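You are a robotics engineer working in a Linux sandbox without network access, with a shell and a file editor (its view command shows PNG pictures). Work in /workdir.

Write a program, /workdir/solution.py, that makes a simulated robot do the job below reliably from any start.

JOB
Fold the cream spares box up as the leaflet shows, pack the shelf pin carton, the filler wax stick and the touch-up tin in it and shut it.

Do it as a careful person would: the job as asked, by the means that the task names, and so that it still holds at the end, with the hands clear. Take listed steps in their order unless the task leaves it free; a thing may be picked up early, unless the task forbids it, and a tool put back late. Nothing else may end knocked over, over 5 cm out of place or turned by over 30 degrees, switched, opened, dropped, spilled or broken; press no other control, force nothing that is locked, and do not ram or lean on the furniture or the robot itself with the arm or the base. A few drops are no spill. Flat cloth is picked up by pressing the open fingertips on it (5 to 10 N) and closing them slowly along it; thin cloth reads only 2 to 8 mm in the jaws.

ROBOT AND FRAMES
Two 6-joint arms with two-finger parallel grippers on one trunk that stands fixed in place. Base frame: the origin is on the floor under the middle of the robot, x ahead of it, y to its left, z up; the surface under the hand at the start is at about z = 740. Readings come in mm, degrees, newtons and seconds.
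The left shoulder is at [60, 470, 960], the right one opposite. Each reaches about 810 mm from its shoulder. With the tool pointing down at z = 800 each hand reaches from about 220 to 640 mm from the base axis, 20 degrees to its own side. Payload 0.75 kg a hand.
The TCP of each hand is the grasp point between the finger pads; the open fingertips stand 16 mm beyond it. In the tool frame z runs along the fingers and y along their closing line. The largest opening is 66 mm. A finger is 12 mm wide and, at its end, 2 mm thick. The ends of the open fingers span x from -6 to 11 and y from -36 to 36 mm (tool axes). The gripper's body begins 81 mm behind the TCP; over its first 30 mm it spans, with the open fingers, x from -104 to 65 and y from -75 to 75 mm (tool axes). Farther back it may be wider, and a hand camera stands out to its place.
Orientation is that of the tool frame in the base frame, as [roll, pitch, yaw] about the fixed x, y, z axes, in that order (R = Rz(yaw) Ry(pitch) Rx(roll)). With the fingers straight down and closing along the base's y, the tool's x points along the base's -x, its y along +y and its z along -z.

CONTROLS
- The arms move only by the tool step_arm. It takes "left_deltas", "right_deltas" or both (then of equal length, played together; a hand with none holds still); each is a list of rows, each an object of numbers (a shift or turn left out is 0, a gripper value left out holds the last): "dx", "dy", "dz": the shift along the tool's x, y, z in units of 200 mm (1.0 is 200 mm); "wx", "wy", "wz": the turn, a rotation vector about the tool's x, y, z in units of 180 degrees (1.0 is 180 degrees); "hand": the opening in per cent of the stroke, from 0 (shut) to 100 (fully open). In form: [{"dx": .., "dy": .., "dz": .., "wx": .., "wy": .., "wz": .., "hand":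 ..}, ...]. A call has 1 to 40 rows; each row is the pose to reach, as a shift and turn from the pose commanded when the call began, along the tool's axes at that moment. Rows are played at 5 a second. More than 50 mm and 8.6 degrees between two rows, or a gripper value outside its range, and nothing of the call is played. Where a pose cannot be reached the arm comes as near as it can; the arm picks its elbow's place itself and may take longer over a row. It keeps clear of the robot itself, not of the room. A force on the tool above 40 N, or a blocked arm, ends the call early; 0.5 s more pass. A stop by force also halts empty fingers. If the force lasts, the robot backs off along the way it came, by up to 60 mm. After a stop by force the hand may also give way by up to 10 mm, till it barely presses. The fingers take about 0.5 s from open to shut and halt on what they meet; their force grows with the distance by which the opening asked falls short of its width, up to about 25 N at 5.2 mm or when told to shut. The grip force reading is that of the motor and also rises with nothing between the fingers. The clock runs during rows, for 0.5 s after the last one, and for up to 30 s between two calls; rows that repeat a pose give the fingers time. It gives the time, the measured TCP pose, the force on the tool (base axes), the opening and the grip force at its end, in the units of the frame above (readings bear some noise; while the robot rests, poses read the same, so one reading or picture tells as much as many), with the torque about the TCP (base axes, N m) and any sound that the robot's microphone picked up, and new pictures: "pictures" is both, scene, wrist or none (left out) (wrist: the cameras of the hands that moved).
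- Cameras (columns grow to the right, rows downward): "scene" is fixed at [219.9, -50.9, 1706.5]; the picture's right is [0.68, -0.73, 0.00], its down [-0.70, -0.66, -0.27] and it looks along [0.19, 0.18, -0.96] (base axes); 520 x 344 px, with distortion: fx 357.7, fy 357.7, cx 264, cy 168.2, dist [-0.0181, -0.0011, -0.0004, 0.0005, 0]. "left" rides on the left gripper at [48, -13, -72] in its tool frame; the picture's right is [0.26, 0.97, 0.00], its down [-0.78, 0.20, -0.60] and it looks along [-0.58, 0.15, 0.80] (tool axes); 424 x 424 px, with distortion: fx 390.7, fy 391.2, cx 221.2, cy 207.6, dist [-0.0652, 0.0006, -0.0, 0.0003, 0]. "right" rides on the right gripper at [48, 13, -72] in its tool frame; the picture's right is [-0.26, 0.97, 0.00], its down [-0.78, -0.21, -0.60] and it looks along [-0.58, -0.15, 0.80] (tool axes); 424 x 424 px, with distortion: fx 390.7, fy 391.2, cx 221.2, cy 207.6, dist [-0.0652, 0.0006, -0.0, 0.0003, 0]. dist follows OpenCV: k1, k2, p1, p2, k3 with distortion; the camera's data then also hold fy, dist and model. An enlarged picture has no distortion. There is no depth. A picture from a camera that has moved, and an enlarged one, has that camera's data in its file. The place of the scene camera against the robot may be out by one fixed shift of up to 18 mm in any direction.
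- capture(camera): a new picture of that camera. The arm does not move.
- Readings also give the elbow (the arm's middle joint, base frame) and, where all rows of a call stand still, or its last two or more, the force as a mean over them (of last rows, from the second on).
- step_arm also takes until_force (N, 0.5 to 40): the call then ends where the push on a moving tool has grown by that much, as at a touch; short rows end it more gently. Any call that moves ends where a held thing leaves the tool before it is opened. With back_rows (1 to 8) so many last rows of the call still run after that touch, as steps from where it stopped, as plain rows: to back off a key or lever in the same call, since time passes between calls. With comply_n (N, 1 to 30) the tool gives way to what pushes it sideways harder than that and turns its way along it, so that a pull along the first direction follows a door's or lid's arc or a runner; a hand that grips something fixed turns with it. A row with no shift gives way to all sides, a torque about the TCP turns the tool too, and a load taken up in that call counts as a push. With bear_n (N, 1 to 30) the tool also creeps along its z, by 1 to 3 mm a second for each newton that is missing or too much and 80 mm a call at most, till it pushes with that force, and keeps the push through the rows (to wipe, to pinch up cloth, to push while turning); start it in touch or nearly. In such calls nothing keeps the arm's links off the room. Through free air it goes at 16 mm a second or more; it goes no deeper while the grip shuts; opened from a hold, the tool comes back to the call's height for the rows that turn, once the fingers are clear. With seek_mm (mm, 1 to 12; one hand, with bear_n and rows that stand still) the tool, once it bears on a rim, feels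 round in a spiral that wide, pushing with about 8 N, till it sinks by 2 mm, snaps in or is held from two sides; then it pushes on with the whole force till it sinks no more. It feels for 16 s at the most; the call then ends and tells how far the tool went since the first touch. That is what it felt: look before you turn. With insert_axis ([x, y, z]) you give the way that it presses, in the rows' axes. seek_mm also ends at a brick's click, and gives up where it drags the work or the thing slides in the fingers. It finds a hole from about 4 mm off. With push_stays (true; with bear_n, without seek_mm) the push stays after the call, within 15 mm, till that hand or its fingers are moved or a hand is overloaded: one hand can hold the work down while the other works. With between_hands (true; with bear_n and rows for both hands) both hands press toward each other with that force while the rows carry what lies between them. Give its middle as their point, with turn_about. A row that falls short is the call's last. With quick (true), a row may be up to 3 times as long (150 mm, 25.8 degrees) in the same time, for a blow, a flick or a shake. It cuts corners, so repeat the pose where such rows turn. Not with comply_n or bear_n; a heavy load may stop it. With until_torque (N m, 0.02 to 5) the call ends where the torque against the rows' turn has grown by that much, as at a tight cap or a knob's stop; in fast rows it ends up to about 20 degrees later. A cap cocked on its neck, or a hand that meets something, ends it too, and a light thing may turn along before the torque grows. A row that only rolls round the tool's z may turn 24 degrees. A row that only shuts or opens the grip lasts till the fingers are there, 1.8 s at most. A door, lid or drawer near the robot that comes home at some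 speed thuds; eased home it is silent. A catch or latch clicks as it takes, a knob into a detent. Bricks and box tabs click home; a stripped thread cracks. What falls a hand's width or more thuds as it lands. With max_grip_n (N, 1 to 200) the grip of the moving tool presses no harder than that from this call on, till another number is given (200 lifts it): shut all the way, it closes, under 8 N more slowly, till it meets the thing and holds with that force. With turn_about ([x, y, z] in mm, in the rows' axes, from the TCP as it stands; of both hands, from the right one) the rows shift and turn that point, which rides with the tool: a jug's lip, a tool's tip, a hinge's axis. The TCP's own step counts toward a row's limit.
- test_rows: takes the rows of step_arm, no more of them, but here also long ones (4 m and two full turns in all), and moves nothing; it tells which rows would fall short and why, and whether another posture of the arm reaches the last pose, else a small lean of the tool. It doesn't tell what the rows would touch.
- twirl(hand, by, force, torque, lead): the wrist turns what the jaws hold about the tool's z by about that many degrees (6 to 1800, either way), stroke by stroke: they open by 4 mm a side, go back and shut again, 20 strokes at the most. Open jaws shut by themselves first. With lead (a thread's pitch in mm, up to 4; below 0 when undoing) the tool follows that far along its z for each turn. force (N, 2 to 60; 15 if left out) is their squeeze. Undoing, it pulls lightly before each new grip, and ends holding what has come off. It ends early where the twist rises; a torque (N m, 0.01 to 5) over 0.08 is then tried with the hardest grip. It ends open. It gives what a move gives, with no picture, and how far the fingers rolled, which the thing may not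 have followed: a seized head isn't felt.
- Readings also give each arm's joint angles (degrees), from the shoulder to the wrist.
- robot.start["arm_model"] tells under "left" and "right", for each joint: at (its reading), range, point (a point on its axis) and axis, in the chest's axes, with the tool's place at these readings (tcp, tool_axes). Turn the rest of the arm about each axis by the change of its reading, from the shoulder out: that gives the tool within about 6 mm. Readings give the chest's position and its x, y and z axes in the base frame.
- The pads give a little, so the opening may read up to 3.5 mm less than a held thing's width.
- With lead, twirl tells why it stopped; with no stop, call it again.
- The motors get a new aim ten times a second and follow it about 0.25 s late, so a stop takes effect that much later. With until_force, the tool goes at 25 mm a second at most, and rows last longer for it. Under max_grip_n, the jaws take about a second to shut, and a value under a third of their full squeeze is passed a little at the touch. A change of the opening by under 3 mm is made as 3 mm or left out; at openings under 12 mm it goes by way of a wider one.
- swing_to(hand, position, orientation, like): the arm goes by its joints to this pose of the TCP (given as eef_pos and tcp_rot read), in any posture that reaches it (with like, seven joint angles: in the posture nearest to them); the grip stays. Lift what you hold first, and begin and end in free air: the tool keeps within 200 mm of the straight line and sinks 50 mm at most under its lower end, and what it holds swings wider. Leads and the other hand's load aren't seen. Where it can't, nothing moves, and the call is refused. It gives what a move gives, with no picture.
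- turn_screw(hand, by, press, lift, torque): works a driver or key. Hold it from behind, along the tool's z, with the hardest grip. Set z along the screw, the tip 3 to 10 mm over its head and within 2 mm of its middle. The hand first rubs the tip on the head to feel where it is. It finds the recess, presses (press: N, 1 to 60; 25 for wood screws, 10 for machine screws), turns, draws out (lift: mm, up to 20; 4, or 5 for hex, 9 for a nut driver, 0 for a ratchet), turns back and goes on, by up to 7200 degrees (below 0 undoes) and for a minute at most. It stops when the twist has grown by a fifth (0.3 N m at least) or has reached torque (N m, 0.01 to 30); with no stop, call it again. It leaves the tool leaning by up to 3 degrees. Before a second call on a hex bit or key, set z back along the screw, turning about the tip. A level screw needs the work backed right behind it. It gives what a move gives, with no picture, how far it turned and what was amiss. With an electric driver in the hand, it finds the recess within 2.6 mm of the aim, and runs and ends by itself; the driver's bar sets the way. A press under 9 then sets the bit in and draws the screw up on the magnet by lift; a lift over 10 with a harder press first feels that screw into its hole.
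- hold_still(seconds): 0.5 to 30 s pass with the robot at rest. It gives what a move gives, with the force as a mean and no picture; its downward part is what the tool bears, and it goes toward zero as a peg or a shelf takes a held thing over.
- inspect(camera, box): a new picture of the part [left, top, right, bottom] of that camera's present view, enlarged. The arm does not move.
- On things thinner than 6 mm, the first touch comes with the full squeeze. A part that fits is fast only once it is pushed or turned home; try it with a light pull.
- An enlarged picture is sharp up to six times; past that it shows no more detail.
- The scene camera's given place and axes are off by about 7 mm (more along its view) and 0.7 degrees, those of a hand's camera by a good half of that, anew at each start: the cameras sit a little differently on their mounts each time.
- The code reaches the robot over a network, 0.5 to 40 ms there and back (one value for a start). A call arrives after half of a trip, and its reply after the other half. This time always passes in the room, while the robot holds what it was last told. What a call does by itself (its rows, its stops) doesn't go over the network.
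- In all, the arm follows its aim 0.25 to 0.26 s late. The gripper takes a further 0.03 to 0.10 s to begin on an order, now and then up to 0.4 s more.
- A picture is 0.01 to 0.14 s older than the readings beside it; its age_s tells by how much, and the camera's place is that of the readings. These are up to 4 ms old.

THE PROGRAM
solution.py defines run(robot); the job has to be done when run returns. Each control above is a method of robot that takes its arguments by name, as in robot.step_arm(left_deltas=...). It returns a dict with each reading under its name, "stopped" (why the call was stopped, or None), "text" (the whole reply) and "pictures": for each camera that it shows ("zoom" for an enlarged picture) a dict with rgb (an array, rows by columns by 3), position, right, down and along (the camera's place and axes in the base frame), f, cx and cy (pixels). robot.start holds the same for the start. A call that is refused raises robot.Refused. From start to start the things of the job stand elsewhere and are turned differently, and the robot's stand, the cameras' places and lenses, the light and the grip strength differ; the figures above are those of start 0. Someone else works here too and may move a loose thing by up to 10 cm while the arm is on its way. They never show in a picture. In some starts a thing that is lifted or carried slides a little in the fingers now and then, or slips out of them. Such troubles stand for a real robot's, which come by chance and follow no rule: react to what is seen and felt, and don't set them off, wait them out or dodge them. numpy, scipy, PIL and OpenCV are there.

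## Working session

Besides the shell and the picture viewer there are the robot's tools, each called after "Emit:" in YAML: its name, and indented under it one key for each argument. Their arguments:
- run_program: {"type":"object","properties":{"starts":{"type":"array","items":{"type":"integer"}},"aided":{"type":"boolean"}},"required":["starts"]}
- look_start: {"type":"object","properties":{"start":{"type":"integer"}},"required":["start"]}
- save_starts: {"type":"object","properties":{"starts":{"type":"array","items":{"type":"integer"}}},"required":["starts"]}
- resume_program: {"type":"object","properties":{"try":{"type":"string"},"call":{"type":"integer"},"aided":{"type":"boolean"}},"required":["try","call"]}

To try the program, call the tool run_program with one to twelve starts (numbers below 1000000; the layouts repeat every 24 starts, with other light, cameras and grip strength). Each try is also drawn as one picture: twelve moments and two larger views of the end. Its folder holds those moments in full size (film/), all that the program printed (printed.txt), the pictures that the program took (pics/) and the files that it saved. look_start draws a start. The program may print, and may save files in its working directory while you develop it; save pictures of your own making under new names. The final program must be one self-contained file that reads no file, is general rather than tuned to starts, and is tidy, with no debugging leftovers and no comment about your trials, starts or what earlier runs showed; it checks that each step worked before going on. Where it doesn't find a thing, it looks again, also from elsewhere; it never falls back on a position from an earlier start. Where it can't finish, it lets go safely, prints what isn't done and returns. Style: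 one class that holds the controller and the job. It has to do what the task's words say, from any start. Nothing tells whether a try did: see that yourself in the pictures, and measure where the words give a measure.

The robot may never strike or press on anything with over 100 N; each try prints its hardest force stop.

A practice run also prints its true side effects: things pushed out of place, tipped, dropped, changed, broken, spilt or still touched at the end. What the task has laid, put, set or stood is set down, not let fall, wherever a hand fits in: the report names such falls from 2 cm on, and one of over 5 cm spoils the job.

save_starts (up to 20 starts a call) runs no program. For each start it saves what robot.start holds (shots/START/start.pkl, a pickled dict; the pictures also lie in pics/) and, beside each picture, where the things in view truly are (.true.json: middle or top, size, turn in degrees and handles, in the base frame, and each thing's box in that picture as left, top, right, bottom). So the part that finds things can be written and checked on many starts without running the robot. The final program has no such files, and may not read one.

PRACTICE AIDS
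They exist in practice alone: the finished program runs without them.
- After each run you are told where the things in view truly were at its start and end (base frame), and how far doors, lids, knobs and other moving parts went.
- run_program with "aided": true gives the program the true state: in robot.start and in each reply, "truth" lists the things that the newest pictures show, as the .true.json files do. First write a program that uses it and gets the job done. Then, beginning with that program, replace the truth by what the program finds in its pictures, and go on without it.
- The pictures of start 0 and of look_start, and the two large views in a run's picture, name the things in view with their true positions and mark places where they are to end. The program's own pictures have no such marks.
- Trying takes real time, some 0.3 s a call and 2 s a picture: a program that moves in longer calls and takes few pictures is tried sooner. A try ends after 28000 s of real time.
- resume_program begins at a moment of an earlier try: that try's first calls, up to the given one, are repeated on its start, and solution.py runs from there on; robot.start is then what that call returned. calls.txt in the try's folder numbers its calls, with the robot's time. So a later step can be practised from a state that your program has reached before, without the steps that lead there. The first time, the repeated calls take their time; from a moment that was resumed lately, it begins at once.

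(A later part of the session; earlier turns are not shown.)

```bash
cd /workdir && cat dev/parts/3_pictures.py
```

```text
# ---- pictures
def camera_pose(picture):
    return pose(picture["position"], axes(picture["along"], picture["right"]))


def project(picture, camera, points):
    local = apply(inv(camera), points)
    depth = np.maximum(local[..., 2], 1.0)
    x, y = local[..., 0] / depth, local[..., 1] / depth
    if "dist" in picture:
        k1, k2, p1, p2, _ = picture["dist"]
        r = np.minimum(x * x + y * y, 1.5)
        gain = 1 + k1 * r + k2 * r * r
        xy, xx, yy = np.clip([x * y, x * x, y * y], -1.5, 1.5)
        x, y = x * gain + 2 * p1 * xy + p2 * (r + 2 * xx), y * gain + p1 * (r + 2 * yy) + 2 * p2 * xy
    return np.stack([picture["f"] * x + picture["cx"], picture.get("fy", picture["f"]) * y + picture["cy"]], -1)


def sample(image, pixels, **options):
    return map_coordinates(image, [pixels[..., 1], pixels[..., 0]], **{"order": 1, "mode": "nearest", **options})


def grey(picture, blur=0.8):
    return cv2.GaussianBlur(picture["rgb"][..., 1].astype(np.float32), (0, 0), blur)


def split_level(values):
    """Otsu's threshold, and the contrast between its two classes."""
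    level, _ = cv2.threshold(values.astype(np.uint8).reshape(-1, 1), 0, 255, cv2.THRESH_OTSU)
    bright = values > level + 1
    if bright.all() or not bright.any():
        return level, 0.0
    return level, values[bright].mean() - values[~bright].mean()


def find_edges(picture, image, camera, edges, reach, least, hidden=None):
    """For each edge sample: the nearest strong bright-to-dark step, its normal and whether there is one."""
    at = project(picture, camera, edges[:, 0])
    along = project(picture, camera, edges[:, 0] + 0.2 * edges[:, 1]) - at
    normal = np.c_[-along[:, 1], along[:, 0]] / (norm(along, axis=1)[:, None] + 1e-9)
    normal *= np.sign(((project(picture, camera, edges[:, 0] + 0.2 * edges[:, 2]) - at) * normal).sum(1))[:, None]
    offsets = np.arange(-reach - 1.5, reach + 1.51, 0.5)
    lines = at[:, None] + offsets[None, :, None] * normal[:, None]
    values = sample(image, lines)
    drop, offsets = values[:, :-2] - values[:, 2:], offsets[1:-1]
    hidden = np.zeros(image.shape, np.uint8) if hidden is None else hidden.astype(np.uint8)
    usable = np.where(sample(hidden, lines, order=0, mode="constant", cval=1)[:, 1:-1] > 0, 0, drop)
    row = np.arange(len(edges))
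    k = np.clip((usable * (1 - 0.5 * abs(offsets) / (reach + 1))).argmax(1), 2, len(offsets) - 3)
    k += np.stack([drop[row, k - 1], drop[row, k], drop[row, k + 1]], 1).argmax(1) - 1
    a, b, c = drop[row, k - 1], drop[row, k], drop[row, k + 1]
    shift = offsets[k] + 0.5 * np.clip(0.5 * (a - c) / (a - 2 * b + c - 1e-6), -1, 1)
    inside = (at > 3).all(1) & (at < np.array(image.shape[::-1]) - 4).all(1)
    return at + shift[:, None] * normal, normal, inside & (usable[row, k] > least) & (b >= a) & (b >= c)


def refine_camera(picture, camera, hidden, reaches):
    """The camera's pose fitted to the flat blank's edges, and its information matrix if enough of them agree."""
    image, edges = grey(picture), BLANK_EDGES
    _, contrast = split_level(image[~hidden])
    for reach in reaches:
        target, normal, ok = find_edges(picture, image, camera, edges, reach, 0.12 * contrast, hidden)
        if ok.sum() < 20:
            return camera, None

        def misfit(c):
            return ((project(picture, c, edges[ok, 0]) - target[ok]) * normal[ok]).sum(1)

        for i in range(4):
            error = misfit(camera)
            slope = np.stack([(misfit(nudge(camera, 0.01 * e)) - error) / 0.01 for e in np.eye(6)], 1)
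            weight = 1 / (1 + (error / max(reach / (3 + 2 * i), 0.4)) ** 2)
            information = slope.T @ (slope * weight[:, None])
            camera = nudge(camera, -np.linalg.solve(information + 0.02 * np.eye(6), slope.T @ (weight * error)))
    agree = abs(error) < 1
    return camera, information if agree.sum() > 100 and agree.mean() > 0.85 else None


def aim_camera(picture, camera, hidden):
    """The camera turned so that the flat blank's shape covers what is bright in the picture."""
    image = grey(picture)
    level, _ = split_level(image[~hidden])
    seen = np.where(hidden, 0, np.where(image > level, 1, -1)).astype(np.float32)
    seen = cv2.resize(seen, None, fx=0.25, fy=0.25, interpolation=cv2.INTER_AREA)
    margin, best = 24, -np.inf
    outline = edge_samples([OUTLINE], CARD)[:, 0]
    for _ in range(2):
        for rolled in [nudge(camera, vec(0, 0, 0, 0, 0, roll)) for roll in (-6, -3, 0, 3, 6)]:
            shape = -np.ones(np.add(seen.shape, 2 * margin), np.float32)
            pixels = np.clip(project(picture, rolled, outline) / 4 + margin, -2000, 2000)
            cv2.fillPoly(shape, [pixels.round().astype(np.int32)], 1)
            _, score, _, at = cv2.minMaxLoc(cv2.matchTemplate(shape, seen, cv2.TM_CCORR))
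            if score > best:
                pan, tilt = np.degrees(4 * (np.array(at) - margin) / picture["f"])
                best, camera = score, nudge(rolled, vec(0, 0, 0, -tilt, pan, 0))
    return camera


def top_view(picture, camera, frame, low, high, step):
    """The picture laid out on the xy plane of frame: rows run along its y, columns along its x."""
    x, y = np.meshgrid(np.arange(low[0], high[0], step), np.arange(low[1], high[1], step))
    pixels = project(picture, camera, apply(frame, np.stack([x, y, 0 * x], -1))).astype(np.float32)
    return cv2.remap(picture["rgb"], pixels[..., 0], pixels[..., 1], cv2.INTER_LINEAR)


def ramp(values, low, high):
    return np.clip((values - low) / (high - low), 0, 1)


def card_tint(shots):
    """The card's hue in these pictures of the flat blank; inferred from the table's where the card is overexposed."""
    seen = np.vstack([top_view(picture, camera, pose(), (-240, -60), (240, 280), 4).reshape(-1, 3)
                      for picture, camera in shots])
    seen = seen[seen.min(1) > 12]
    hue, bright = seen / seen[:, 1:2], seen[:, 1] > split_level(seen[:, 1])[0]
    if (seen[bright].max(1) > 252).mean() < 0.5:
        return np.median(hue[bright & (seen.max(1) <= 252)], 0)
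    return np.median(hue[~bright & (hue[:, 0] > np.percentile(hue[~bright, 0], 25))], 0) / (1.22, 1, 0.94)


def balanced(picture, camera, tint, solids=()):
    """A view: the picture without distortion, with the card's hue made grey and the table's brightness made 75.

    It tells how much each pixel looks like wood, orange wax or card, but not where the solids (points) cover it.
    """
    lens = np.array([[picture["f"], 0, picture["cx"]], [0, picture.get("fy", picture["f"]), picture["cy"]], [0, 0, 1.0]])
    rgb = cv2.undistort(picture["rgb"], lens, np.array(picture.get("dist", np.zeros(5)), float))
    burnt = (rgb[..., :2].max(2) > 252) & (rgb[..., 1] > 205)
    rgb = np.where(burnt[..., None], rgb[..., 1:2], rgb / tint)
    rgb = cv2.GaussianBlur(rgb.astype(np.float32), (0, 0), 1.0)
    table = rgb[rgb[..., 0] > 1.1 * rgb[..., 1] + 2, 1]
    rgb *= 75 / np.median(table) if len(table) > 2000 else 1
    view = {key: picture[key] for key in ("f", "fy", "cx", "cy") if key in picture}
    r, g, b = cv2.split(rgb + 1)
    uncovered = np.ones_like(g)
    for points in solids:
        cv2.fillConvexPoly(uncovered, cv2.convexHull(project(view, camera, points).astype(np.int32)), 0)
    uncovered = cv2.erode(uncovered, np.ones((9, 9)))
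    brown, yellow = ramp((r - g) / np.clip(g, 35, 110), 0.06, 0.12) * ramp(r / g, 1.04, 1.07), ramp(b / g, 0.82, 0.72)
    return {**view, "rgb": rgb, "lens": lens, "camera": camera, "uncovered": uncovered,
            "wood": brown * (1 - yellow) * uncovered, "orange": brown * yellow * uncovered,
            "card": (1 - brown) * ramp(g, 50, 75) * ramp(b / g, 1.08, 1.04) * uncovered}


def contours(view):
    """Thin lines along the steps in brightness, from 0 to 1 by their strength."""
    level = np.log(view["rgb"][..., 1] + 40)
    dx, dy = cv2.Sobel(level, -1, 1, 0), cv2.Sobel(level, -1, 0, 1)
    lines = cv2.Canny((1000 * dx).astype(np.int16), (1000 * dy).astype(np.int16), 1, 1, L2gradient=True) > 0
    return lines * ramp(cv2.magnitude(dx, dy), 0.08, 0.4) * view["uncovered"]


FACE, LINE = 1, 2


def sketch(view, box, poses):
    """A drawing of the box as this view shows it, with the flags FACE and LINE."""
    frames = inv(view["camera"]) @ box @ np.array(list(poses.values()))
    rims = [apply(frame, RIMS[name]) for name, frame in zip(poses, frames)]
    distance = (frames[:, :3, 2] * frames[:, :3, 3]).sum(1)
    toward = -np.sign(distance)[:, None] * frames[:, :3, 2]
    height, firsts = np.vstack(rims) @ toward.T + abs(distance), np.cumsum([0, *map(len, rims[:-1])])
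    may_hide = (np.maximum.reduceat(height, firsts) > 1.5) & (np.minimum.reduceat(height, firsts).T < -1.5)
    drawing, left = np.zeros(view["wood"].shape, np.uint8), np.ones(len(rims))
    for _ in rims:
        i = (may_hide @ left - 100 * left).argmin()
        left[i] = 0
        if rims[i][:, 2].max() > 10:
            faces = [(rims[i] + side * CARD / 2 * toward[i]) @ view["lens"].T for side in (-1, 1)]
            back, front = [(16 * p[:, :2] / np.maximum(p[:, 2:], 10)).astype(np.int32) for p in faces]
            cv2.polylines(drawing, [back], True, LINE, 2, shift=4)
            cv2.fillPoly(drawing, [front], FACE, shift=4)
            cv2.polylines(drawing, [front], True, FACE | LINE, 2, shift=4)
    return drawing


def total(image, mask):
    return cv2.mean(image, mask)[0] * cv2.countNonZero(mask)


def climb(score, x, steps):
    """Pattern search for the highest score, along single parameters and along pairs of them."""
    singles = list(np.eye(len(x)))
    pairs = [a + sign * b for a, b in combinations(singles, 2) for sign in (1, -1)]
    best = score(x)
    for step, way, sign in product(steps, singles + pairs + singles, (1, -1)):
        while (value := score(x + sign * step * way)) > best:
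            best, x = value, x + sign * step * way
    return x


def fit_box(views, box, angles, names, moved):
    """The box's frame and crease angles that best explain the views, and the share of it on bare table in the first.

    The named creases are searched over their whole range, and so is the frame if the box may have been moved.
    """
    locked = all(angles[side + " outer wall"] > 80 for side in SIDE)
    sagging = [wall for wall in ("back wall", "front wall") if angles[wall] > 20 and not locked]
    free = list(dict.fromkeys([*names, *sagging] + ["lid"] * int(angles["back wall"] > 70)))
    stiffness = np.r_[1, 1, 1, [0.2 if name in names else 10 for name in free]]
    gear = [1 / 3 if name == "back wall" else 1 / 2 if name == "lid" or "outer" in name else 1 for name in free]
    evidence = [(0.6 * view["card"] - view["wood"], 8 * contours(view)) for view in views]

    def state(x):
        bent = {**angles, **{name: angles[name] + change for name, change in zip(free, x[3:] * gear)}}
        return box @ pose((x[0], x[1], 0), turn(Z, x[2] / 2.5)), {**bent, "lid": min(bent["lid"], 92)}

    def drawings(x):
        frame, bent = state(x)
        poses = panel_poses(bent)
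        return [sketch(view, frame, poses) for view in views]

    def score(x):
        return sum(total(faces, drawing & FACE) + total(lines, drawing & LINE)
                   for (faces, lines), drawing in zip(evidence, drawings(x))) - stiffness @ abs(x)

    x = np.zeros(3 + len(free))
    if moved:
        x = max((np.r_[shift, x[3:]] for shift in lattice((-100, -100, -100), (100, 100, 100), 25)), key=score)
        x[:3] = climb(lambda shift: score(np.r_[shift, x[3:]]), x[:3], (12, 6, 3))
    for steps in ((8, 4, 2), (2, 1, 0.5)):
        for i, name in enumerate(names):
            scan = np.arange((-24 - angles[name]) / gear[i], (130 - angles[name]) / gear[i], 2)
            x = max([x] + [np.r_[x[:3 + i], change, x[4 + i:]] for change in scan], key=score)
        x = climb(score, x, steps)
    faces = drawings(x)[0] == FACE
    wood, card = (views[0]["wood"][faces] > 0.99).sum(), views[0]["card"][faces].sum()
    return *state(x), (wood + 50) / (wood + card + 50)


def thing_colour(view, colour, boxed):
    """How much each pixel looks like a thing of this colour; on the cream floor of the box, cream shows by its print."""
    r, g, b = cv2.split(view["rgb"] + 1)
    blue = cv2.morphologyEx(ramp((b - r) / (g + 10), 0.35, 0.85), cv2.MORPH_CLOSE, np.ones((7, 7)))
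    green = ramp(r / g, 0.96, 0.92) * ramp(b / g, 1.16, 1.1) * ramp(g, 40, 60)
    cream = view["card"] * ramp(g, 80, 110)
    if boxed:
        printed = ramp(g / cv2.morphologyEx(g, cv2.MORPH_CLOSE, np.ones((11, 11))), 0.8, 0.6)
        cream = ramp(cv2.blur(printed * (1 - cv2.dilate(np.maximum(blue, green), np.ones((13, 13)))), (15, 15)), 0, 0.25)
    return {"blue": blue, "green": green, "cream": np.maximum(cream * (1 - blue) * (1 - green), view["orange"])}[colour]


def match_thing(view, name, frame, half, hidden=None):
    """A thing's frame within half of frame's origin, and how well it matches; without hidden, it is sought in the box."""
    size, _, colour = THINGS[name]
    own = thing_colour(view, colour, hidden is None)
    evidence, unsure = np.dstack([own, 1 - own]), 0.35
    if hidden is not None:
        arms = unsure * (1 - view["wood"]) * ramp(view["rgb"].max(2), 85, 70)
        evidence = np.dstack([np.maximum(own, arms), np.maximum(view["wood"], arms) - own])
        evidence[hidden] = unsure
    step, reach = 1.5, 32
    level, corner = frame @ pose(size[2] * (0.6 if colour == "blue" else 0.95) * Z), np.add(half, step * reach)
    flat = unsure + top_view({**view, "rgb": evidence - unsure}, view["camera"], level, -corner, corner, step)
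    own, ground = cv2.split(cv2.GaussianBlur(flat.astype(np.float32), (0, 0), 1.3))
    grid = np.stack(np.meshgrid(*[step * np.arange(-reach, reach + 1)] * 2), -1)
    best, place = -np.inf, frame
    for yaw in [0] if is_round(name) else range(0, 180, 2):
        if is_round(name):
            outside = norm(grid, axis=-1) - size[0] / 2 + 1.5
        else:
            outside = (abs(grid @ turn(Z, yaw)[:2, :2]) - size[:2] / 2).max(-1)
        inner, outer = [cv2.matchTemplate(image, (shape / shape.sum()).astype(np.float32), cv2.TM_CCORR)
                        for image, shape in ((own, ramp(outside, 0, -2)), (ground, ramp(abs(outside - 7), 7, 4)))]
        _, score, _, at = cv2.minMaxLoc(inner ** 2 * outer)
        if score > best:
            best, place = score, frame @ pose((*(step * np.array(at) - half), 0), turn(Z, yaw))
    return place, best
```

```bash
cd /workdir && cat dev/parts/5_sight.py
```

```text
    # ---- calibration
    def find_blank(self):
        """Matches the flat blank's outline in the scene camera's picture."""
        picture = self.look("scene")
        step, low, high, half = 4.0, vec(-200, -700), vec(950, 700), 80
        flat = top_view(picture, self.scene_fix @ camera_pose(picture), pose((TABLE + CARD) * Z), low, high, step)
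        best = -np.inf
        for yaw in range(-180, 180, 3):
            shape = np.zeros((2 * half + 1, 2 * half + 1), np.float32)
            cv2.fillPoly(shape, [(OUTLINE @ turn(Z, yaw)[:2, :2].T / step + half).round().astype(np.int32)], 1)
            inside, outside = shape - cv2.erode(shape, np.ones((9, 9))), cv2.dilate(shape, np.ones((9, 9))) - shape
            scores = cv2.matchTemplate(flat[..., 1].astype(np.float32), inside / inside.sum() - outside / outside.sum(),
                                       cv2.TM_CCORR)
            _, score, _, at = cv2.minMaxLoc(scores)
            if score > best:
                best, self.box = score, pose((*(low + step * (np.array(at) + half)), TABLE), turn(Z, yaw))

    def face(self, hand, target, heading, roll=0.0, pitch=0.0, distance=320.0):
        """Turns a hand's camera on a place on the table, if the arm can."""
        g = SIDE[hand]
        rotation = turn(Z, g * heading) @ turn(X, g * roll) @ turn(Y, -pitch) @ axes(-Z, -X)
        camera = pose(rotation=rotation) @ inv(TIP) @ self.mount[hand]
        tip = pose(target - distance * camera[:3, 2] - camera[:3, 3], rotation)
        tip[0, 3], tip[2, 3] = np.clip(tip[0, 3], 250, 540), max(tip[2, 3], TABLE + 90)
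        joints = solve(hand, tip @ inv(TIP))
        if not (230 < stretch(hand, tip @ inv(TIP)) < 585 and 20 < joints[4] < 120 and abs(joints[5]) < 170):
            return False
        try:
            self.swing(hand, tip)
        except self.robot.Refused:
            return False
        return True

    def photograph_blank(self, hand):
        """Pictures of the blank from well-spread directions, each with the joints' readings."""
        shots = []
        for heading, roll, pitch, u, v, distance in ((5, -18, 0, 30, 40, 330), (10, 20, 12, 60, 20, 250),
                                                     (55, 0, -20, 50, 30, 340), (70, -28, 12, 50, 60, 260),
                                                     (95, 28, 10, 50, 30, 330), (135, 0, 0, 40, 60, 280),
                                                     (110, -20, 15, 110, 0, 230), (30, 0, 20, 130, 20, 220)):
            if any(self.face(hand, apply(self.box, (SIDE[hand] * (u + 90 * (1 - ease)), v, 0)),
                             heading, roll * ease, pitch * ease, distance) for ease in np.linspace(1, 0, 6)):
                shots.append((self.joints(hand), self.look(hand)))
        self.park(hand)
        return shots

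    def calibrate(self):
        """Finds the joints' offsets, the cameras' mounts and the blank's place from pictures of the blank."""
        sights, brightest = [], {}
        for hand in SIDE:
            shots, fitted = self.photograph_blank(hand), []
            images = [grey(picture) for _, picture in shots]
            brightest[hand] = shots[0][1], np.max(images, 0)
            fingers = brightest[hand][1] < 0.6 * split_level(np.concatenate(images))[0]
            hidden = cv2.dilate(fingers.astype(np.uint8), np.ones((9, 9))) > 0
            for joints, picture in shots:
                camera = aim_camera(picture, inv(self.box) @ camera_pose(picture), hidden)
                camera, information = refine_camera(picture, camera, hidden, (30, 20, 12, 8, 5, 3, 3))
                if information is not None:
                    spread = inv(information + 1e-6 * np.eye(6)) + np.diag([0.3, 0.3, 0.3, 0.06, 0.06, 0.06]) ** 2
                    sights.append((hand, joints, camera, np.linalg.cholesky(inv(spread)).T))
                    fitted.append((picture, camera))
            if len(fitted) < 3:
                raise Failed(f"the {hand} camera did not make out the blank")
            self.tint[hand] = card_tint(fitted)
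        box, mounts, edges, finger_sights = self.box, dict(self.mount), finger_edges(66), {}

        def adopt(x):
            self.box = nudge(box, vec(*x[:3], 0, 0, x[3]))
            for hand, own in zip(SIDE, np.split(x[4:], 2)):
                self.offset[hand] = own[:6].copy()
                self.mount[hand] = nudge(mounts[hand], own[6:12])
                self.tilt[hand] = nudge(pose(shoulder(hand)), vec(0, 0, 0, *own[12:], 0)) @ pose(-shoulder(hand))

        def misfit(x):
            adopt(x)
            errors = [x / np.r_[30, 30, 1, 5, ARM_ERRORS, ARM_ERRORS]]
            for hand, joints, camera, weight in sights:
                gap = inv(self.box @ camera) @ self.tilt[hand] @ forward(hand, joints + self.offset[hand]) @ self.mount[hand]
                errors.append(weight @ np.r_[gap[:3, 3], rotvec(gap[:3, :3])])
            for hand, (target, normal, ok) in finger_sights.items():
                seen = project(brightest[hand][0], self.mount[hand], edges[:, 0])
                errors.append(((seen - target) * normal).sum(1)[ok] / 1.5)
            return np.concatenate(errors)

        fit = least_squares(misfit, np.zeros(4 + 2 * len(ARM_ERRORS)), loss="soft_l1", f_scale=2)
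        for reach in (14, 4):
            adopt(fit.x)
            for hand, (picture, image) in brightest.items():
                finger_sights[hand] = find_edges(picture, image, self.mount[hand], edges, reach, 10)
            fit = least_squares(misfit, fit.x, loss="soft_l1", f_scale=2)
        self.log("cal", fit.cost, len(sights), fit.x)  # DEV
        if fit.cost > 150:
            adopt(0 * fit.x)
            raise Failed("the pictures of the blank disagree")
        adopt(fit.x)

    def scene_camera(self):
        """The scene camera's place in the frame of the flat blank, and its enlarged picture of the blank."""
        self.find_blank()
        picture = self.look("scene", apply(self.box, BLANK_EDGES[:, 0]))
        camera, information = refine_camera(picture, inv(self.box) @ camera_pose(picture), grey(picture) < 0, (12, 8, 5, 3, 3))
        if information is None:
            raise Failed("the scene camera did not make out the blank")
        return camera, picture

    def survey(self):
        """Calibrates all cameras and both arms on the blank, which has to stay where it is meanwhile."""
        for hand in SIDE:
            self.park(hand)
        camera, picture = self.scene_camera()
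        before = camera_pose(picture) @ inv(camera)
        self.calibrate()
        box, (camera, picture) = self.box, self.scene_camera()
        if abs(apply(camera_pose(picture) @ inv(camera) - before, BLANK_EDGES[:, 0])[:, :2]).max() > 4:
            raise Failed("the blank has moved")
        self.box, self.scene_fix = box, box @ camera @ inv(camera_pose(picture))
        self.far = apply(box, BLANK_EDGES[:, 0])[:, 0].max() + 40
        self.tint["scene"] = card_tint([(picture, camera)])

    def is_surveyed(self):
        return "scene" in self.tint

    # ---- sight
    def locate(self, *names):
        """Finds the box anew, and the angles of the named creases."""
        for moved, tolerance in ((False, 0.05), (True, 0.12)):
            points = np.vstack([apply(self.box @ frame, RIMS[name]) + 110 * moved * way
                                for name, frame in panel_poses(self.angles).items() for way in (X, -X, Y, -Y)])
            free = [hand for hand in SIDE if self.grip[hand] > 15 and not self.push[hand].any()]
            views = [self.view(camera, points) for camera in ("scene", *free)]
            box, angles, misfit = fit_box(views, self.box, self.angles, names, moved)
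            self.fitted(views, box, angles, names, misfit)  # DEV
            if misfit < tolerance:
                self.box, self.angles = box, angles
                return
        raise Failed("the box does not look as it should")

    def thing(self, name):
        """Where a thing was last seen, in the box's frame."""
        return inv(self.box) @ self.things[name]

    def spot_thing(self, name, camera, middle, half, least=0.25):
        """Seeks a thing on the table, within half of middle, in a new picture."""
        frame = pose((*middle[:2], self.box[2, 3]))
        view = self.view(camera, apply(frame, lattice((-half, -half, 0), (half, half, 0), half)))
        hidden = (sketch(view, self.box, panel_poses(self.angles)) > 0) | (view["uncovered"] == 0)
        place, score = match_thing(view, name, frame, (half, half), hidden)
        self.matched(name, camera, place, score)  # DEV
        if score > least:
            self.things[name] = place
        return score > least

    def find_thing(self, name):
        """Seeks a thing where it last was, then all over the table with the arms away, then with the hands' cameras."""
        if name in self.things and self.spot_thing(name, "scene", self.things[name][:, 3], 70, 0.4):
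            return
        for hand in SIDE:
            self.park(hand)
        found = any(self.spot_thing(name, "scene", (430, y), 280) for y in (250, -250))
        for hand, x, y in product(SIDE, (260, 420, 580), (380, 240)):
            spot = vec(x, -y * SIDE[hand], TABLE)
            if not found and self.face(hand, spot, 60):
                found = self.spot_thing(name, hand, spot, 160)
                self.park(hand)
        self.rest()
        if not found:
            raise Failed(f"the {name} is nowhere to be seen")

    def free_spots(self, spots):
        """Those places where the scene camera shows nothing bright on the table."""
        view = self.view("scene", spots)
        clutter = (1 - view["wood"]) * (view["rgb"].max(2) > 120)
        around = project(view, view["camera"], spots[:, None] + lattice((-45, -45, 0), (45, 45, 0), 5))
        return spots[sample(clutter, around, mode="constant").mean(1) < 0.1]
```

```bash
cd /workdir && cat dev/parts/6_things.py; cat dev/parts/8_run.py
```

```text
    # ---- moving the things
    def room(self, hand, tip, opening, obstacles):
        """How much a fingertip pose and the way down to it have to spare, in mm or degrees, in each respect."""
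        body, fingers = apply(tip, GRIPPER_BODY), apply(tip, finger_points(opening, range(0, 60, 3)))
        tcp, (x, _, z) = self.box @ tip @ inv(TIP), apply(self.box, np.vstack([body, fingers])).T
        joints, reach = solve(hand, tcp), stretch(hand, tcp)
        gaps = [obstacles.query(np.vstack([points, points + 50 * Z]), distance_upper_bound=25)[0].min() - margin
                for points, margin in ((body, 10), (fingers, 2.5))]
        return np.r_[585 - reach, reach - 190, joints - JOINT_LOW - 5, JOINT_HIGH - joints - 5, joints[4] - 15,
                     np.maximum(x - 182, z - 840).min(),
                     (max(self.far, tcp[0, 3] + 40) + 0.7 * (z - TABLE) - x).min(), 3 * min(gaps)]

    def plan_transfer(self, name, places, slants):
        """The hand, its hold on the thing, its opening and the place that leave the most room, if any will do."""
        others = [other for other in self.things if other != name and norm(self.thing(other)[:2, 3]) > 100]
        cloud = np.vstack([apply(frame, panel_points(panel)) for panel, frame in panel_poses(self.angles).items()]
                          + [apply(self.thing(other), thing_points(other)) for other in others])
        obstacles, width = cKDTree(cloud[cloud[:, 2] > CARD]), THINGS[name][0][1]
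        least, best = np.inf, None
        for hand, heading, (tilt, cant), slack in product(SIDE, range(0, 360, 30 if is_round(name) else 180), slants, (24, 10)):
            opening = min(width + slack, 66)
            hold = standing((2.5 if cant else 4) * Z, point(heading, 90 - tilt, 180) @ turn(X, cant), opening)
            taking = np.r_[self.room(hand, self.thing(name) @ hold, opening, obstacles), slack - 8, 20 - abs(cant),
                           5 * (13 - hold[2, 3])]
            for place in places if taking.min() > 0 else []:
                place = place @ pose(rotation=turn(Z, -heading))
                room = np.r_[taking, self.room(hand, place @ hold, width + 4, obstacles)]
                cost = np.exp(-room / 10).sum() + norm((place - self.thing(name))[:3, 3]) / 1000
                if room.min() > 0 and cost < least:
                    least, best = cost, (hand, hold, opening, place)
        return best

    def has_stayed(self, name, hand):
        """Looks at a thing with the hand's camera, and tells whether it is about where it was last seen."""
        seen = self.things[name]
        if not self.spot_thing(name, hand, seen[:, 3], 130):
            self.withdraw(hand)
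            self.find_thing(name)
            return False
        now = self.things[name]
        self.things[name] = now = pose(now[:3, 3], seen[:3, :3] if is_round(name) else
                                       axes(Z, now[:3, 0] * np.sign(now[:3, 0] @ seen[:3, 0])))
        return abs(apply(now - seen, [30 * X, -30 * X])).max() < 12

    def transfer(self, name, places, slants):
        """Takes a thing to the handiest of these places, if there is a way to."""
        for _ in range(4):
            plan = self.plan_transfer(name, places, slants)
            if plan is None:
                return False
            hand, hold, opening, place = plan
            self.hover(hand, self.thing(name) @ hold @ pose(20 * X), 80)
            if self.has_stayed(name, hand):
                self.move(hand, pose(60 * Z) @ self.thing(name) @ hold, pose(25 * Z) @ self.thing(name) @ hold)
                if self.has_stayed(name, hand):
                    self.carry(name, hand, self.thing(name) @ hold, opening, place @ hold)
                    self.things[name] = self.box @ place
                    return True
            self.withdraw(hand)
        raise Failed(f"the {name} was not where it had been seen")

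    def carry(self, name, hand, start, opening, end):
        """Grips a thing gently at one fingertip pose and sets it down at another; on trouble it is put back."""
        width = THINGS[name][0][1]
        self.move(hand, self.at(hand), pose(24 * Z) @ start, grip=opening)
        self.move(hand, start, speed=40)
        self.move(hand, start, start, start, grip=0, max_grip_n=8)
        if abs(self.opening(hand) - width) > 7:
            raise Failed(f"the fingers missed the {name}")
        self.load[hand] = width
        lift = pose((80 if max(self.angles.values()) > 10 else 28) * Z)
        try:
            self.move(hand, lift @ start, speed=100)
            self.travel(hand, self.gate(hand, lift @ end) if norm(end[:2, 3]) < 100 else lift @ end)
            self.move(hand, lift @ end, pose(8 * Z) @ end, speed=110)
            self.move(hand, pose(-Z) @ end, speed=20)
        except Failed:
            if self.opening(hand) > width - 8:
                self.hover(hand, start, (lift @ start)[2, 3])
                self.move(hand, start, speed=40)
            raise
        finally:
            self.load[hand] = 0.0
        self.shift(hand, grip=width + 4, max_grip_n=200)
        self.shift(hand, 20 * Z, speed=50)

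    def work_area(self):
        """The outlines that the blank will cover on its way, each with the margin to be kept round it."""
        def hull(*frames):
            return cv2.convexHull(np.vstack([OUTLINE @ f[:2, :2].T + f[:2, 3] for f in frames]).astype(np.float32))

        return [(hull(square(FLAT_X), square(FRONT_X)), 45)] + [
            (hull(blend(self.box, square(FLAT_X), share)), 0) for share in np.linspace(0.2, 1, 5)]

    def space_at(self, name, frame):
        """How far a thing at this frame is from being in the way."""
        corners = cv2.convexHull(apply(frame, thing_points(name))[:, :2].astype(np.float32))[:, 0]
        return min(-cv2.pointPolygonTest(outline, corner.tolist(), True) - margin
                   for outline, margin in self.work_area() for corner in corners)

    def set_aside(self, name):
        side, places = "left" if self.things[name][1, 3] > 0 else "right", []
        others = [frame[:3, 3] for other, frame in self.things.items() if other != name]
        for spot in self.free_spots(lattice((330, 300, TABLE), (530, 420, TABLE), 40) * vec(1, -SIDE[side], 1)):
            frames = [pose(spot, turn(Z, yaw) @ axes(Z, spot - shoulder(side))) for yaw in (-90, 90)]
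            if self.space_at(name, frames[0]) > 15 and all(norm(spot - o) > 100 for o in others):
                places += [inv(self.box) @ frame for frame in frames]
        return self.transfer(name, places, list(product((-40, -20, 0, 20, 40), (-15, 0, 15))))

    def is_clear(self, name):
        self.locate()
        for other in THINGS:
            if other == name or other not in self.things:
                self.find_thing(other)
        return self.space_at(name, self.things[name]) > 0

    def pack(self, name):
        """A thing that cannot go straight in is first laid handier, or the tray is drawn away from it."""
        place = pose((THINGS[name][1], 4, CARD), turn(Z, 90))
        if not (self.transfer(name, [place], [(18, 0)]) or self.set_aside(name)):
            hand = "right" if self.thing(name)[0, 3] < 0 else "left"
            self.carry_tray(hand, square(TRAY_X) @ pose(45 * SIDE[hand] * X))

    def is_packed(self, name):
        self.locate()
        view = self.view("scene", apply(self.box, RIMS["base"]))
        place, score = match_thing(view, name, self.box @ pose(CARD * Z), (70, 36))
        self.matched(name, "box", place, score)  # DEV
        return score > (0.06 if norm(self.thing(name)[:2, 3]) < 70 else 0.13)

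    # ---- the job
    def steps(self):
        """Each step's name, what does it and what tells that it is done."""
        def crease(name, least, action, *arguments):
            return "fold the " + name, partial(action, *arguments), partial(self.is_bent, name, least)

        def slide(x):
            return "slide the box into reach", partial(self.carry_by_ear, x), partial(self.is_square, x, 9)

        straighten = "straighten the box", self.carry_tray, partial(self.is_square, TRAY_X, 14)
        return [("find the blank", self.survey, self.is_surveyed),
                *[("move aside the " + n, partial(self.set_aside, n), partial(self.is_clear, n)) for n in THINGS],
                ("lay the blank square", self.drag_blank, partial(self.is_square, FLAT_X)),
                *[crease(hand + " back ear", 78, self.crease_back_ear, hand) for hand in SIDE],
                crease("back wall", 40, self.crease_back_wall),
                slide(FRONT_X),
                crease("front wall", 76, self.crease_front_wall),
                *[crease(hand + " front ear", 78, self.crease_front_ear, hand) for hand in SIDE],
                slide(TRAY_X),
                *[(f"lock the {h} side", partial(self.fold_side, h), partial(self.is_locked, h)) for h in SIDE],
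                straighten,
                *[("pack the " + n, partial(self.pack, n), partial(self.is_packed, n)) for n in THINGS],
                straighten,
                crease("tuck flap", 48, self.crease_tuck),
                *[crease(hand + " lid wing", 80, self.crease_wing, hand) for hand in SIDE],
                straighten,
                ("tuck the lid in", self.lower_lid, self.is_tucked_in),
                ("press the lid shut", self.press_lid, self.is_shut)]

    def attempt(self, name, action, done):
        for _ in range(6):
            try:
                if done():
                    return
                action()
                self.rest()
            except self.troubles as trouble:
                print(f"Trouble while trying to {name}: {trouble}")
                self.let_go()
        if not done():
            raise Failed("could not " + name)

    def work(self):
        steps = self.steps()
        try:
            while steps:
                self.attempt(*steps[0])
                steps.pop(0)
        except self.troubles as trouble:
            self.let_go()
            print(f"Stopped: {trouble}. Not done: {'; '.join(step[0] for step in steps)}.")
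        else:
            print("The box is folded, packed and shut.")


def run(robot):
    BoxPacker(robot).work()
```

```bash
cd /workdir && cat dev/parts/4_control.py; cat dev/parts/2_box.py
```

```text
class Failed(Exception):
    """A step of the job did not work."""


class BoxPacker:
    """Controls both arms and does the job step by step, checking each step by sight, touch or sound."""

    def __init__(self, robot):
        self.robot = robot
        self.troubles = Failed, robot.Refused, ValueError, cv2.error
        self.readings = robot.start
        self.aim = {hand: self.read_tcp(hand) for hand in SIDE}
        self.offset = {hand: np.zeros(6) for hand in SIDE}
        self.tilt = {hand: np.eye(4) for hand in SIDE}
        self.goal = {hand: self.aim[hand] @ TIP for hand in SIDE}
        self.drag = {hand: np.zeros(6) for hand in SIDE}
        self.push = {hand: np.zeros(3) for hand in SIDE}
        self.grip = {hand: 66.0 for hand in SIDE}
        self.mount = {hand: inv(self.aim[hand]) @ camera_pose(robot.start["pictures"][hand]) for hand in SIDE}
        self.tint = {}
        self.scene_fix = np.eye(4)
        self.far = np.inf
        self.box = square(FLAT_X)
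        self.angles = dict.fromkeys(list(PANELS)[1:], 0.0)
        self.things = {}
        self.load = {hand: 0.0 for hand in SIDE}
        self.clicks = 0
        self.pressed = set()

    def log(self, *a):  # DEV
        pass  # DEV
    fitted = matched = log  # DEV

    # ---- readings
    def call(self, control, **arguments):
        reply = getattr(self.robot, control)(**arguments)
        if "left_eef_pos" in reply:
            self.readings = reply
        self.clicks += reply["text"].count("click")
        return reply

    def read_tcp(self, hand):
        rotation = Rotation.from_euler("xyz", self.readings[hand + "_tcp_rot"], degrees=True)
        return pose(self.readings[hand + "_eef_pos"], rotation.as_matrix())

    def joints(self, hand):
        return solve(hand, self.read_tcp(hand), np.delete(self.readings[hand + "_joint angles"], 2))

    def tcp(self, hand):
        return self.tilt[hand] @ forward(hand, self.joints(hand) + self.offset[hand])

    def joints_for(self, hand, tip, near=None):
        return solve(hand, inv(self.tilt[hand]) @ tip @ inv(TIP), near)

    def tip(self, hand):
        """Where the fingertips truly are, in the box's frame."""
        return inv(self.box) @ self.tcp(hand) @ TIP

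    def opening(self, hand):
        return self.readings[hand + "_gripper_width"]

    def look(self, camera, points=None):
        """A new picture; given points in the base frame, it is enlarged to just hold them."""
        if points is None:
            self.wait(0.5)
            return self.call("capture", camera=camera)["pictures"][camera]
        whole = self.robot.start["pictures"][camera]
        pixels, size = project(whole, self.scene_fix @ camera_pose(whole), points), vec(*whole["rgb"].shape[1::-1])
        window = np.r_[np.clip(pixels.min(0) - 12, 0, size - 60), np.clip(pixels.max(0) + 12, 60, size)]
        return self.call("inspect", camera=camera, box=window.astype(int).tolist())["pictures"]["zoom"]

    def view(self, camera, points=None):
        """A balanced picture with its camera's true place; only the scene camera zooms in on the points."""
        if camera in SIDE:
            picture, tcp = self.look(camera), self.tcp(camera)
            fingers = np.split(apply(tcp @ TIP, finger_points(self.opening(camera), (0, 65))), 2)
            return balanced(picture, tcp @ self.mount[camera], self.tint[camera], fingers)
        picture = self.look(camera, points)
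        return balanced(picture, self.scene_fix @ camera_pose(picture), self.tint[camera])

    # ---- motion
    def swing(self, hand, tip):
        """By the joints to a fingertip pose in the base frame."""
        joints = self.joints_for(hand, tip)
        aim = forward(hand, joints - self.offset[hand] - SAG * weight_torque(hand, joints))
        self.call("swing_to", hand=hand, position=aim[:3, 3].tolist(), like=np.insert(joints, 2, 0).tolist(),
                  orientation=Rotation.from_matrix(aim[:3, :3]).as_euler("xyz", degrees=True).tolist())
        self.aim[hand], self.goal[hand], self.drag[hand] = aim, tip, np.zeros(6)

    def aims(self, hand, path):
        """For each row of a path, the TCP pose to command so that the soft joints end up there."""
        joints = self.joints_for(hand, self.goal[hand], self.joints(hand) + self.offset[hand])
        drag = self.drag[hand]
        for tip, push, _ in path:
            before, joints = joints, self.joints_for(hand, tip, joints)
            weight = weight_torque(hand, joints)
            stiction = STICTION + LOAD_STICTION * abs(weight)
            drag = np.clip(drag + 4 * (joints - before), -stiction, stiction)
            _, points, joint_axes = linkage(hand, joints)
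            load = (joint_axes * np.cross(tip[:3, 3] - points, push / 1000)).sum(1)
            yield forward(hand, joints - self.offset[hand] - SAG * weight + drag + SOFTNESS * load), drag

    def play(self, paths, **options):
        """Plays rows of (fingertip pose, push, opening) in the base frame."""
        count, first = max(len(path) for path in paths.values()), 0
        while first < count:
            parts = {hand: [path[min(i, len(path) - 1)] for i in range(first, min(first + 40, count))]
                     for hand, path in paths.items()}
            aims = {hand: list(self.aims(hand, part)) for hand, part in parts.items()}
            reply = self.call("step_arm", **options, **{
                hand + "_deltas": [delta(inv(self.aim[hand]) @ aim, row[2]) for (aim, _), row in zip(aims[hand], part)]
                for hand, part in parts.items()})
            stop = reply["stopped"] or ("a pose was out of reach" if "out of reach" in reply["text"] else "")
            stop_row = re.search(r"row (\d+)", stop)
            played = int(stop_row[1]) if stop_row else min(40, count - first)
            for hand, part in parts.items():
                self.goal[hand], self.push[hand], self.grip[hand] = part[played - 1]
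                self.aim[hand], self.drag[hand] = aims[hand][played - 1]
            slipped = any(self.opening(hand) < self.load[hand] - 8 for hand in paths)
            if slipped or stop and "left the tool" not in stop:
                for hand in SIDE:
                    self.take_aim(hand, self.tcp(hand) @ TIP)
                raise Failed("the thing slipped out of the fingers" if slipped else stop)
            if stop:
                holds = {hand: [(self.goal[hand], self.push[hand], self.grip[hand])] for hand in SIDE}
                for hand in SIDE:
                    self.take_aim(hand, self.goal[hand])
                self.play(holds)
            first += played

    def take_aim(self, hand, tip):
        """After a stop the commanded pose is unknown; a swing on the spot sets it anew."""
        self.aim[hand], self.goal[hand], self.push[hand] = self.read_tcp(hand), tip, np.zeros(3)
        with suppress(self.robot.Refused):
            self.swing(hand, tip)

    def line(self, hand, *waypoints, speed=150.0, grip=None, push=None):
        """Rows through waypoints in the box's frame; grip and push hold one value for all or one for each."""
        rows = [(self.goal[hand], self.push[hand], self.grip[hand] if grip is None or np.ndim(grip) else grip)]
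        pushes = np.broadcast_to(rows[0][1] if push is None else np.array(push) @ self.box[:3, :3].T, (len(waypoints), 3))
        grips = np.broadcast_to(rows[0][2] if grip is None else grip, len(waypoints))
        for waypoint, force, opening in zip(waypoints, pushes, grips):
            (a, pushed, opened), b = rows[-1], self.box @ waypoint
            count = max(5 * norm(b[:3, 3] - a[:3, 3]) / speed, norm(rotvec(a[:3, :3].T @ b[:3, :3])) / 7,
                        norm(force - pushed) / 2.5, 1)
            for share in np.linspace(0, 1, int(np.ceil(count - 1e-6)) + 1)[1:]:
                rows.append((blend(a, b, share), pushed + share * (force - pushed), opened + share * (opening - opened)))
        return rows[1:]

    def move(self, hand, *waypoints, speed=150.0, grip=None, push=None, **options):
        return self.play({hand: self.line(hand, *waypoints, speed=speed, grip=grip, push=push)}, **options)

    def at(self, hand):
        return inv(self.box) @ self.goal[hand]

    def shift(self, hand, step=(0, 0, 0), **options):
        return self.move(hand, pose(step) @ self.at(hand), **options)

    def wait(self, seconds):
        self.call("hold_still", seconds=seconds)

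    def travel(self, hand, tip):
        """The fingertips go straight to a pose while the wrist turns the way its joints allow."""
        start, end = self.goal[hand], self.box @ tip
        a, b = solve(hand, start @ inv(TIP)), solve(hand, end @ inv(TIP))
        way = [pose(start[:3, 3] + s * (end - start)[:3, 3], forward(hand, a + s * (b - a))[:3, :3])
               for s in np.linspace(0, 1, int(norm(b[3:] - a[3:]) / 20) + 3)[1:]]
        self.move(hand, *[inv(self.box) @ t for t in way], speed=220)

    def gate(self, hand, tip):
        """The pose moved out to this hand's side, where the wrist can turn clear of the box."""
        return pose(SIDE[hand] * max(GATE - SIDE[hand] * tip[0, 3], 0) * X) @ tip

    def hover(self, hand, tip, height=110):
        """Goes to a place above this pose; from rest it comes in sideways, already turned."""
        above, now = pose((*tip[:2, 3], height), tip[:3, :3]), self.at(hand)
        if SIDE[hand] * now[0, 3] > GATE and now[2, 3] > 150:
            self.swing(hand, self.box @ pose(max(100 - height, 0) * Z) @ self.gate(hand, above))
            self.move(hand, above, speed=220)
            return
        if now[2, 3] < height - 5:
            self.shift(hand, (height - now[2, 3]) * Z)
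        self.travel(hand, above)

    def park(self, hand):
        """Takes a raised hand out of the scene camera's way."""
        self.swing(hand, pose((330, -450 * SIDE[hand], 990), axes(-Z, -X)))

    def withdraw(self, hand, height=100):
        """Rises, leaves sideways and rests where the hand's camera watches the box."""
        watch = square(TRAY_X) @ pose((320 * SIDE[hand], 20, 230), lean(hand, 0, 72))
        if np.allclose(self.goal[hand], watch):
            return
        now = self.at(hand)
        above = pose(max(height - now[2, 3], 0) * Z) @ now
        self.move(hand, now, above, self.gate(hand, above), push=0 * Z)
        self.swing(hand, watch)
        if self.grip[hand] < 66:
            self.shift(hand, grip=66)

    def outer_first(self):
        return sorted(SIDE, key=lambda hand: -SIDE[hand] * self.at(hand)[0, 3])

    def rest(self):
        for hand in self.outer_first():
            self.withdraw(hand)

    def let_go(self):
        for hand in self.outer_first():
            try:
                self.shift(hand, push=0 * Z)
                if self.opening(hand) > 0.5:
                    self.shift(hand, grip=min(max(self.opening(hand) + 8, 18), 66), max_grip_n=200)
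                self.withdraw(hand, 125)
            except self.troubles as trouble:
                print(f"The {hand} hand could not withdraw: {trouble}")

    def press(self, hand, place, rotation, force=18.0, height=110, opening=0):
        """Holds the card down with the fingertips."""
        tip = standing(place, rotation)
        self.hover(hand, tip, height)
        self.move(hand, self.at(hand), self.at(hand), pose(10 * Z) @ tip, grip=opening)
        for push in (8, force):
            self.move(hand, tip, tip, speed=20, push=[self.push[hand], -push * Z])
            if not -6 < self.tip(hand)[2, 3] - tip[2, 3] < 8 + force - push:
                raise Failed("the fingertips did not meet the card where it was seen")

    def pinch(self, hand, name):
        self.shift(hand, grip=0, max_grip_n=200)
        if not 0.5 < self.opening(hand) < 8:
            raise Failed(f"the fingers missed the {name}")

    def unpress(self, hand):
        self.move(hand, self.at(hand), pose(10 * Z) @ self.at(hand), push=0 * Z, speed=40)

# ---- blank
HALF_OUTLINE = [
    (5.5, -106), (9, -109.5), (10.7, -115), (91, -115), (91, -113.3), (115.5, -111.5), (140.3, -97.5), (140.3, -61),
    (136.5, -57.5), (136.5, -55.6), (155.5, -55.6), (155.5, -51.6), (220.7, -48.4), (220.7, -38.7), (223.7, -37),
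    (223.7, -19.7), (220.7, -18), (220.7, 18), (223.7, 19.7), (223.7, 37), (220.7, 38.7), (220.7, 48.4), (155.5, 51.6),
    (155.5, 55.6), (136.5, 55.6), (136.5, 57.5), (140.3, 61), (140.3, 97.5), (115.5, 111.5), (91, 113.3), (91, 119.5),
    (100, 123.5), (108, 129.5), (116.5, 138), (125, 149), (134.4, 162.5), (134.4, 195.3), (83, 213.5), (83, 220.3),
    (77.8, 220.3), (77.8, 253), (76.5, 261), (71.5, 269), (64, 273.8), (56, 275.2)]
OUTLINE = np.array(HALF_OUTLINE + [(-u, v) for u, v in HALF_OUTLINE[::-1]])
SLOTS = [np.array([(u - 2.3, v - 11.3), (u - 2.3, v + 11.3), (u + 2.3, v + 11.3), (u + 2.3, v - 11.3)])
         for u in (-87, 87) for v in (-28.3, 28.3)]


def edge_samples(polygons, height, step=3.0):
    """Rows of (point, tangent, direction toward the dark side) along the polygons' longer edges."""
    rows = []
    for polygon in polygons:
        for a, b in zip(polygon, np.roll(polygon, -1, 0)):
            length = norm(b - a)
            if length < 7 or abs(a[0]) > 222:
                continue
            t = (b - a) / length
            count = max(int((length - 2) / step), 1)
            for s in 1.5 + (np.arange(count) + 0.5) / count * (length - 3):
                rows.append([[*(a + s * t), height], [*t, 0], [t[1], -t[0], 0]])
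    return np.array(rows)


BLANK_EDGES = edge_samples([OUTLINE] + SLOTS, CARD)


def flap(parent, hinge, heading, outline):
    """A panel: its parent, its frame when flat (x away from the crease, z inward) and its outline in that frame."""
    frame = pose((*hinge, CARD / 2), turn(Z, heading))
    corners = apply(inv(frame), [(u, v, CARD / 2) for u, v in outline])
    return parent, frame, corners if cv2.contourArea(corners[:, :2].astype(np.float32), True) > 0 else corners[::-1]


def mirrored(half):
    return half + [(-u, v) for u, v in half[::-1]]


def build_panels():
    panels = {
        "base": flap(None, (0, 0), 0, mirrored([(93.3, -54), (93.3, 54)])),
        "front wall": flap("base", (0, -54), -90, mirrored([(5.5, -106), (10.7, -115), (89.9, -115), (89.9, -54)])),
        "back wall": flap("base", (0, 54), 90, mirrored([(89.9, 54), (89.9, 115)])),
        "lid": flap("back wall", (0, 115), 90, mirrored([(82, 115), (82, 219.4)])),
        "tuck flap": flap("lid", (0, 219.4), 90,
                          mirrored([(77.8, 219.4), (77.8, 253), (76.5, 261), (71.5, 269), (64, 273.8), (56, 275.2)]))}
    ear = [(89.9, 57.5), (136.5, 57.5), (140.3, 61), (140.3, 97.5), (115.5, 111.5), (89.9, 113.3)]
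    wing = [(82, 117), (91, 119.5), (100, 123.5), (108, 129.5), (116.5, 138), (125, 149), (134.4, 162.5),
            (134.4, 195.3), (82, 213.8)]
    for side, g in SIDE.items():
        for name, parent, hinge, outline in (
                ("front ear", "front wall", (89.9, -54), [(u, -v) for u, v in ear]),
                ("back ear", "back wall", (89.9, 54), ear),
                ("lid wing", "lid", (82, 179), wing),
                ("outer wall", "base", (93.3, 0), [(93.3, -55.6), (154.25, -55.6), (154.25, 55.6), (93.3, 55.6)]),
                ("wall top", side + " outer wall", (154.25, 0),
                 [(154.25, -51.6), (161.15, -51.4), (161.15, 51.4), (154.25, 51.6)]),
                ("inner wall", side + " wall top", (161.15, 0),
                 [(161.15, -51.4), (220.7, -48.4), (220.7, 48.4), (161.15, 51.4)])):
            panels[f"{side} {name}"] = flap(parent, (g * hinge[0], hinge[1]), 90 - 90 * g,
                                            [(g * u, v) for u, v in outline])
    return panels


def outline_points(outline, step=15):
    return np.vstack([np.linspace(a, b, int(norm(b - a) / step) + 1, endpoint=False)
                      for a, b in zip(outline, np.roll(outline, -1, 0))])


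PANELS = build_panels()
HINGES = {name: inv(PANELS[parent][1]) @ flat for name, (parent, flat, _) in PANELS.items() if parent}
RIMS = {name: outline_points(outline) for name, (_, _, outline) in PANELS.items()}


def panel_poses(angles):
    """Each panel's frame in the box's frame, with the creases bent by these angles."""
    poses = {"base": PANELS["base"][1]}
    for name, hinge in HINGES.items():
        angle = np.radians(angles.get(name, 0))
        c, s = np.cos(angle), np.sin(angle)
        poses[name] = poses[PANELS[name][0]] @ hinge @ [[c, 0, -s, 0], [0, 1, 0, 0], [s, 0, c, 0], [0, 0, 0, 1]]
    return poses


def panel_pose(name, angles):
    return panel_poses(angles)[name]


def panel_length(name):
    return PANELS[name][2][:, 0].max()


def touch(edge, rotation, overlap=8.0, face=-1, opening=0.0):
    """The fingertip pose that meets a panel's outer (-1) or inner (1) face, reaching overlap mm past its edge."""
    points = finger_points(opening, (0, overlap))
    local = points @ rotation.T @ edge[:3, :3]
    gap = face * local[:, 2]
    out = np.average(local[:, 0] + points[:, 2], weights=np.exp(gap.min() - gap)) + overlap
    return pose(apply(edge, (-out, 0, face * (CARD / 2 - gap.min()))), rotation)


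def rim(name, along=0.0, angles=None):
    """The frame of a point on a panel's free edge, as a function of its crease's angle."""
    return lambda angle: panel_pose(name, {**(angles or {}), name: angle}) @ pose((panel_length(name), along, 0))


def crease_force(name, angle, lever):
    """About how hard a flap pushes back, lever mm from its crease, while it is being folded."""
    outline = PANELS[name][2]
    return np.ptp(outline[outline[:, 0] < 1, 1]) * (1.3 * np.tanh(angle / 10) + 0.005 * angle) / lever


def side_angles(side, outer, rolled):
    """A side's three creases, with the two at its top sharing the angle rolled."""
    return {side + " outer wall": outer, side + " wall top": rolled / 2, side + " inner wall": rolled / 2}


TRAY = {"front wall": 89, "back wall": 89,
        **{f"{side} {name}": 90 for side in SIDE for name in ("front ear", "back ear", "outer wall", "wall top", "inner wall")}}


def panel_points(name):
    outline = PANELS[name][2]
    points = lattice(outline.min(0) + vec(0.1, 0.1, 0), outline.max(0) - vec(0.1, 0.1, 0), 5)
    return points[within(outline, points)]


def square(x):
    """The box's frame when it lies square, x mm ahead of the robot."""
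    return pose((x, 0, TABLE), turn(Z, -90))


FLAT_X, FRONT_X, TRAY_X = 296, 412, 350
GATE = 270

# ---- things to pack: size, place across the box, and colour on top
THINGS = {"shelf pin carton": (vec(62, 40, 18), -44, "blue"), "filler wax stick": (vec(72, 20, 17), -4, "cream"),
          "touch-up tin": (vec(49, 49, 20), 40, "green")}


def is_round(name):
    return THINGS[name][0][0] == THINGS[name][0][1]


def thing_points(name):
    size = THINGS[name][0]
    points = lattice(size * vec(-0.5, -0.5, 0), size * vec(0.5, 0.5, 1), 5)
    if is_round(name):
        points[:, :2] /= np.maximum(2 * norm(points[:, :2], axis=1, keepdims=True) / size[0], 1)
    return points
```

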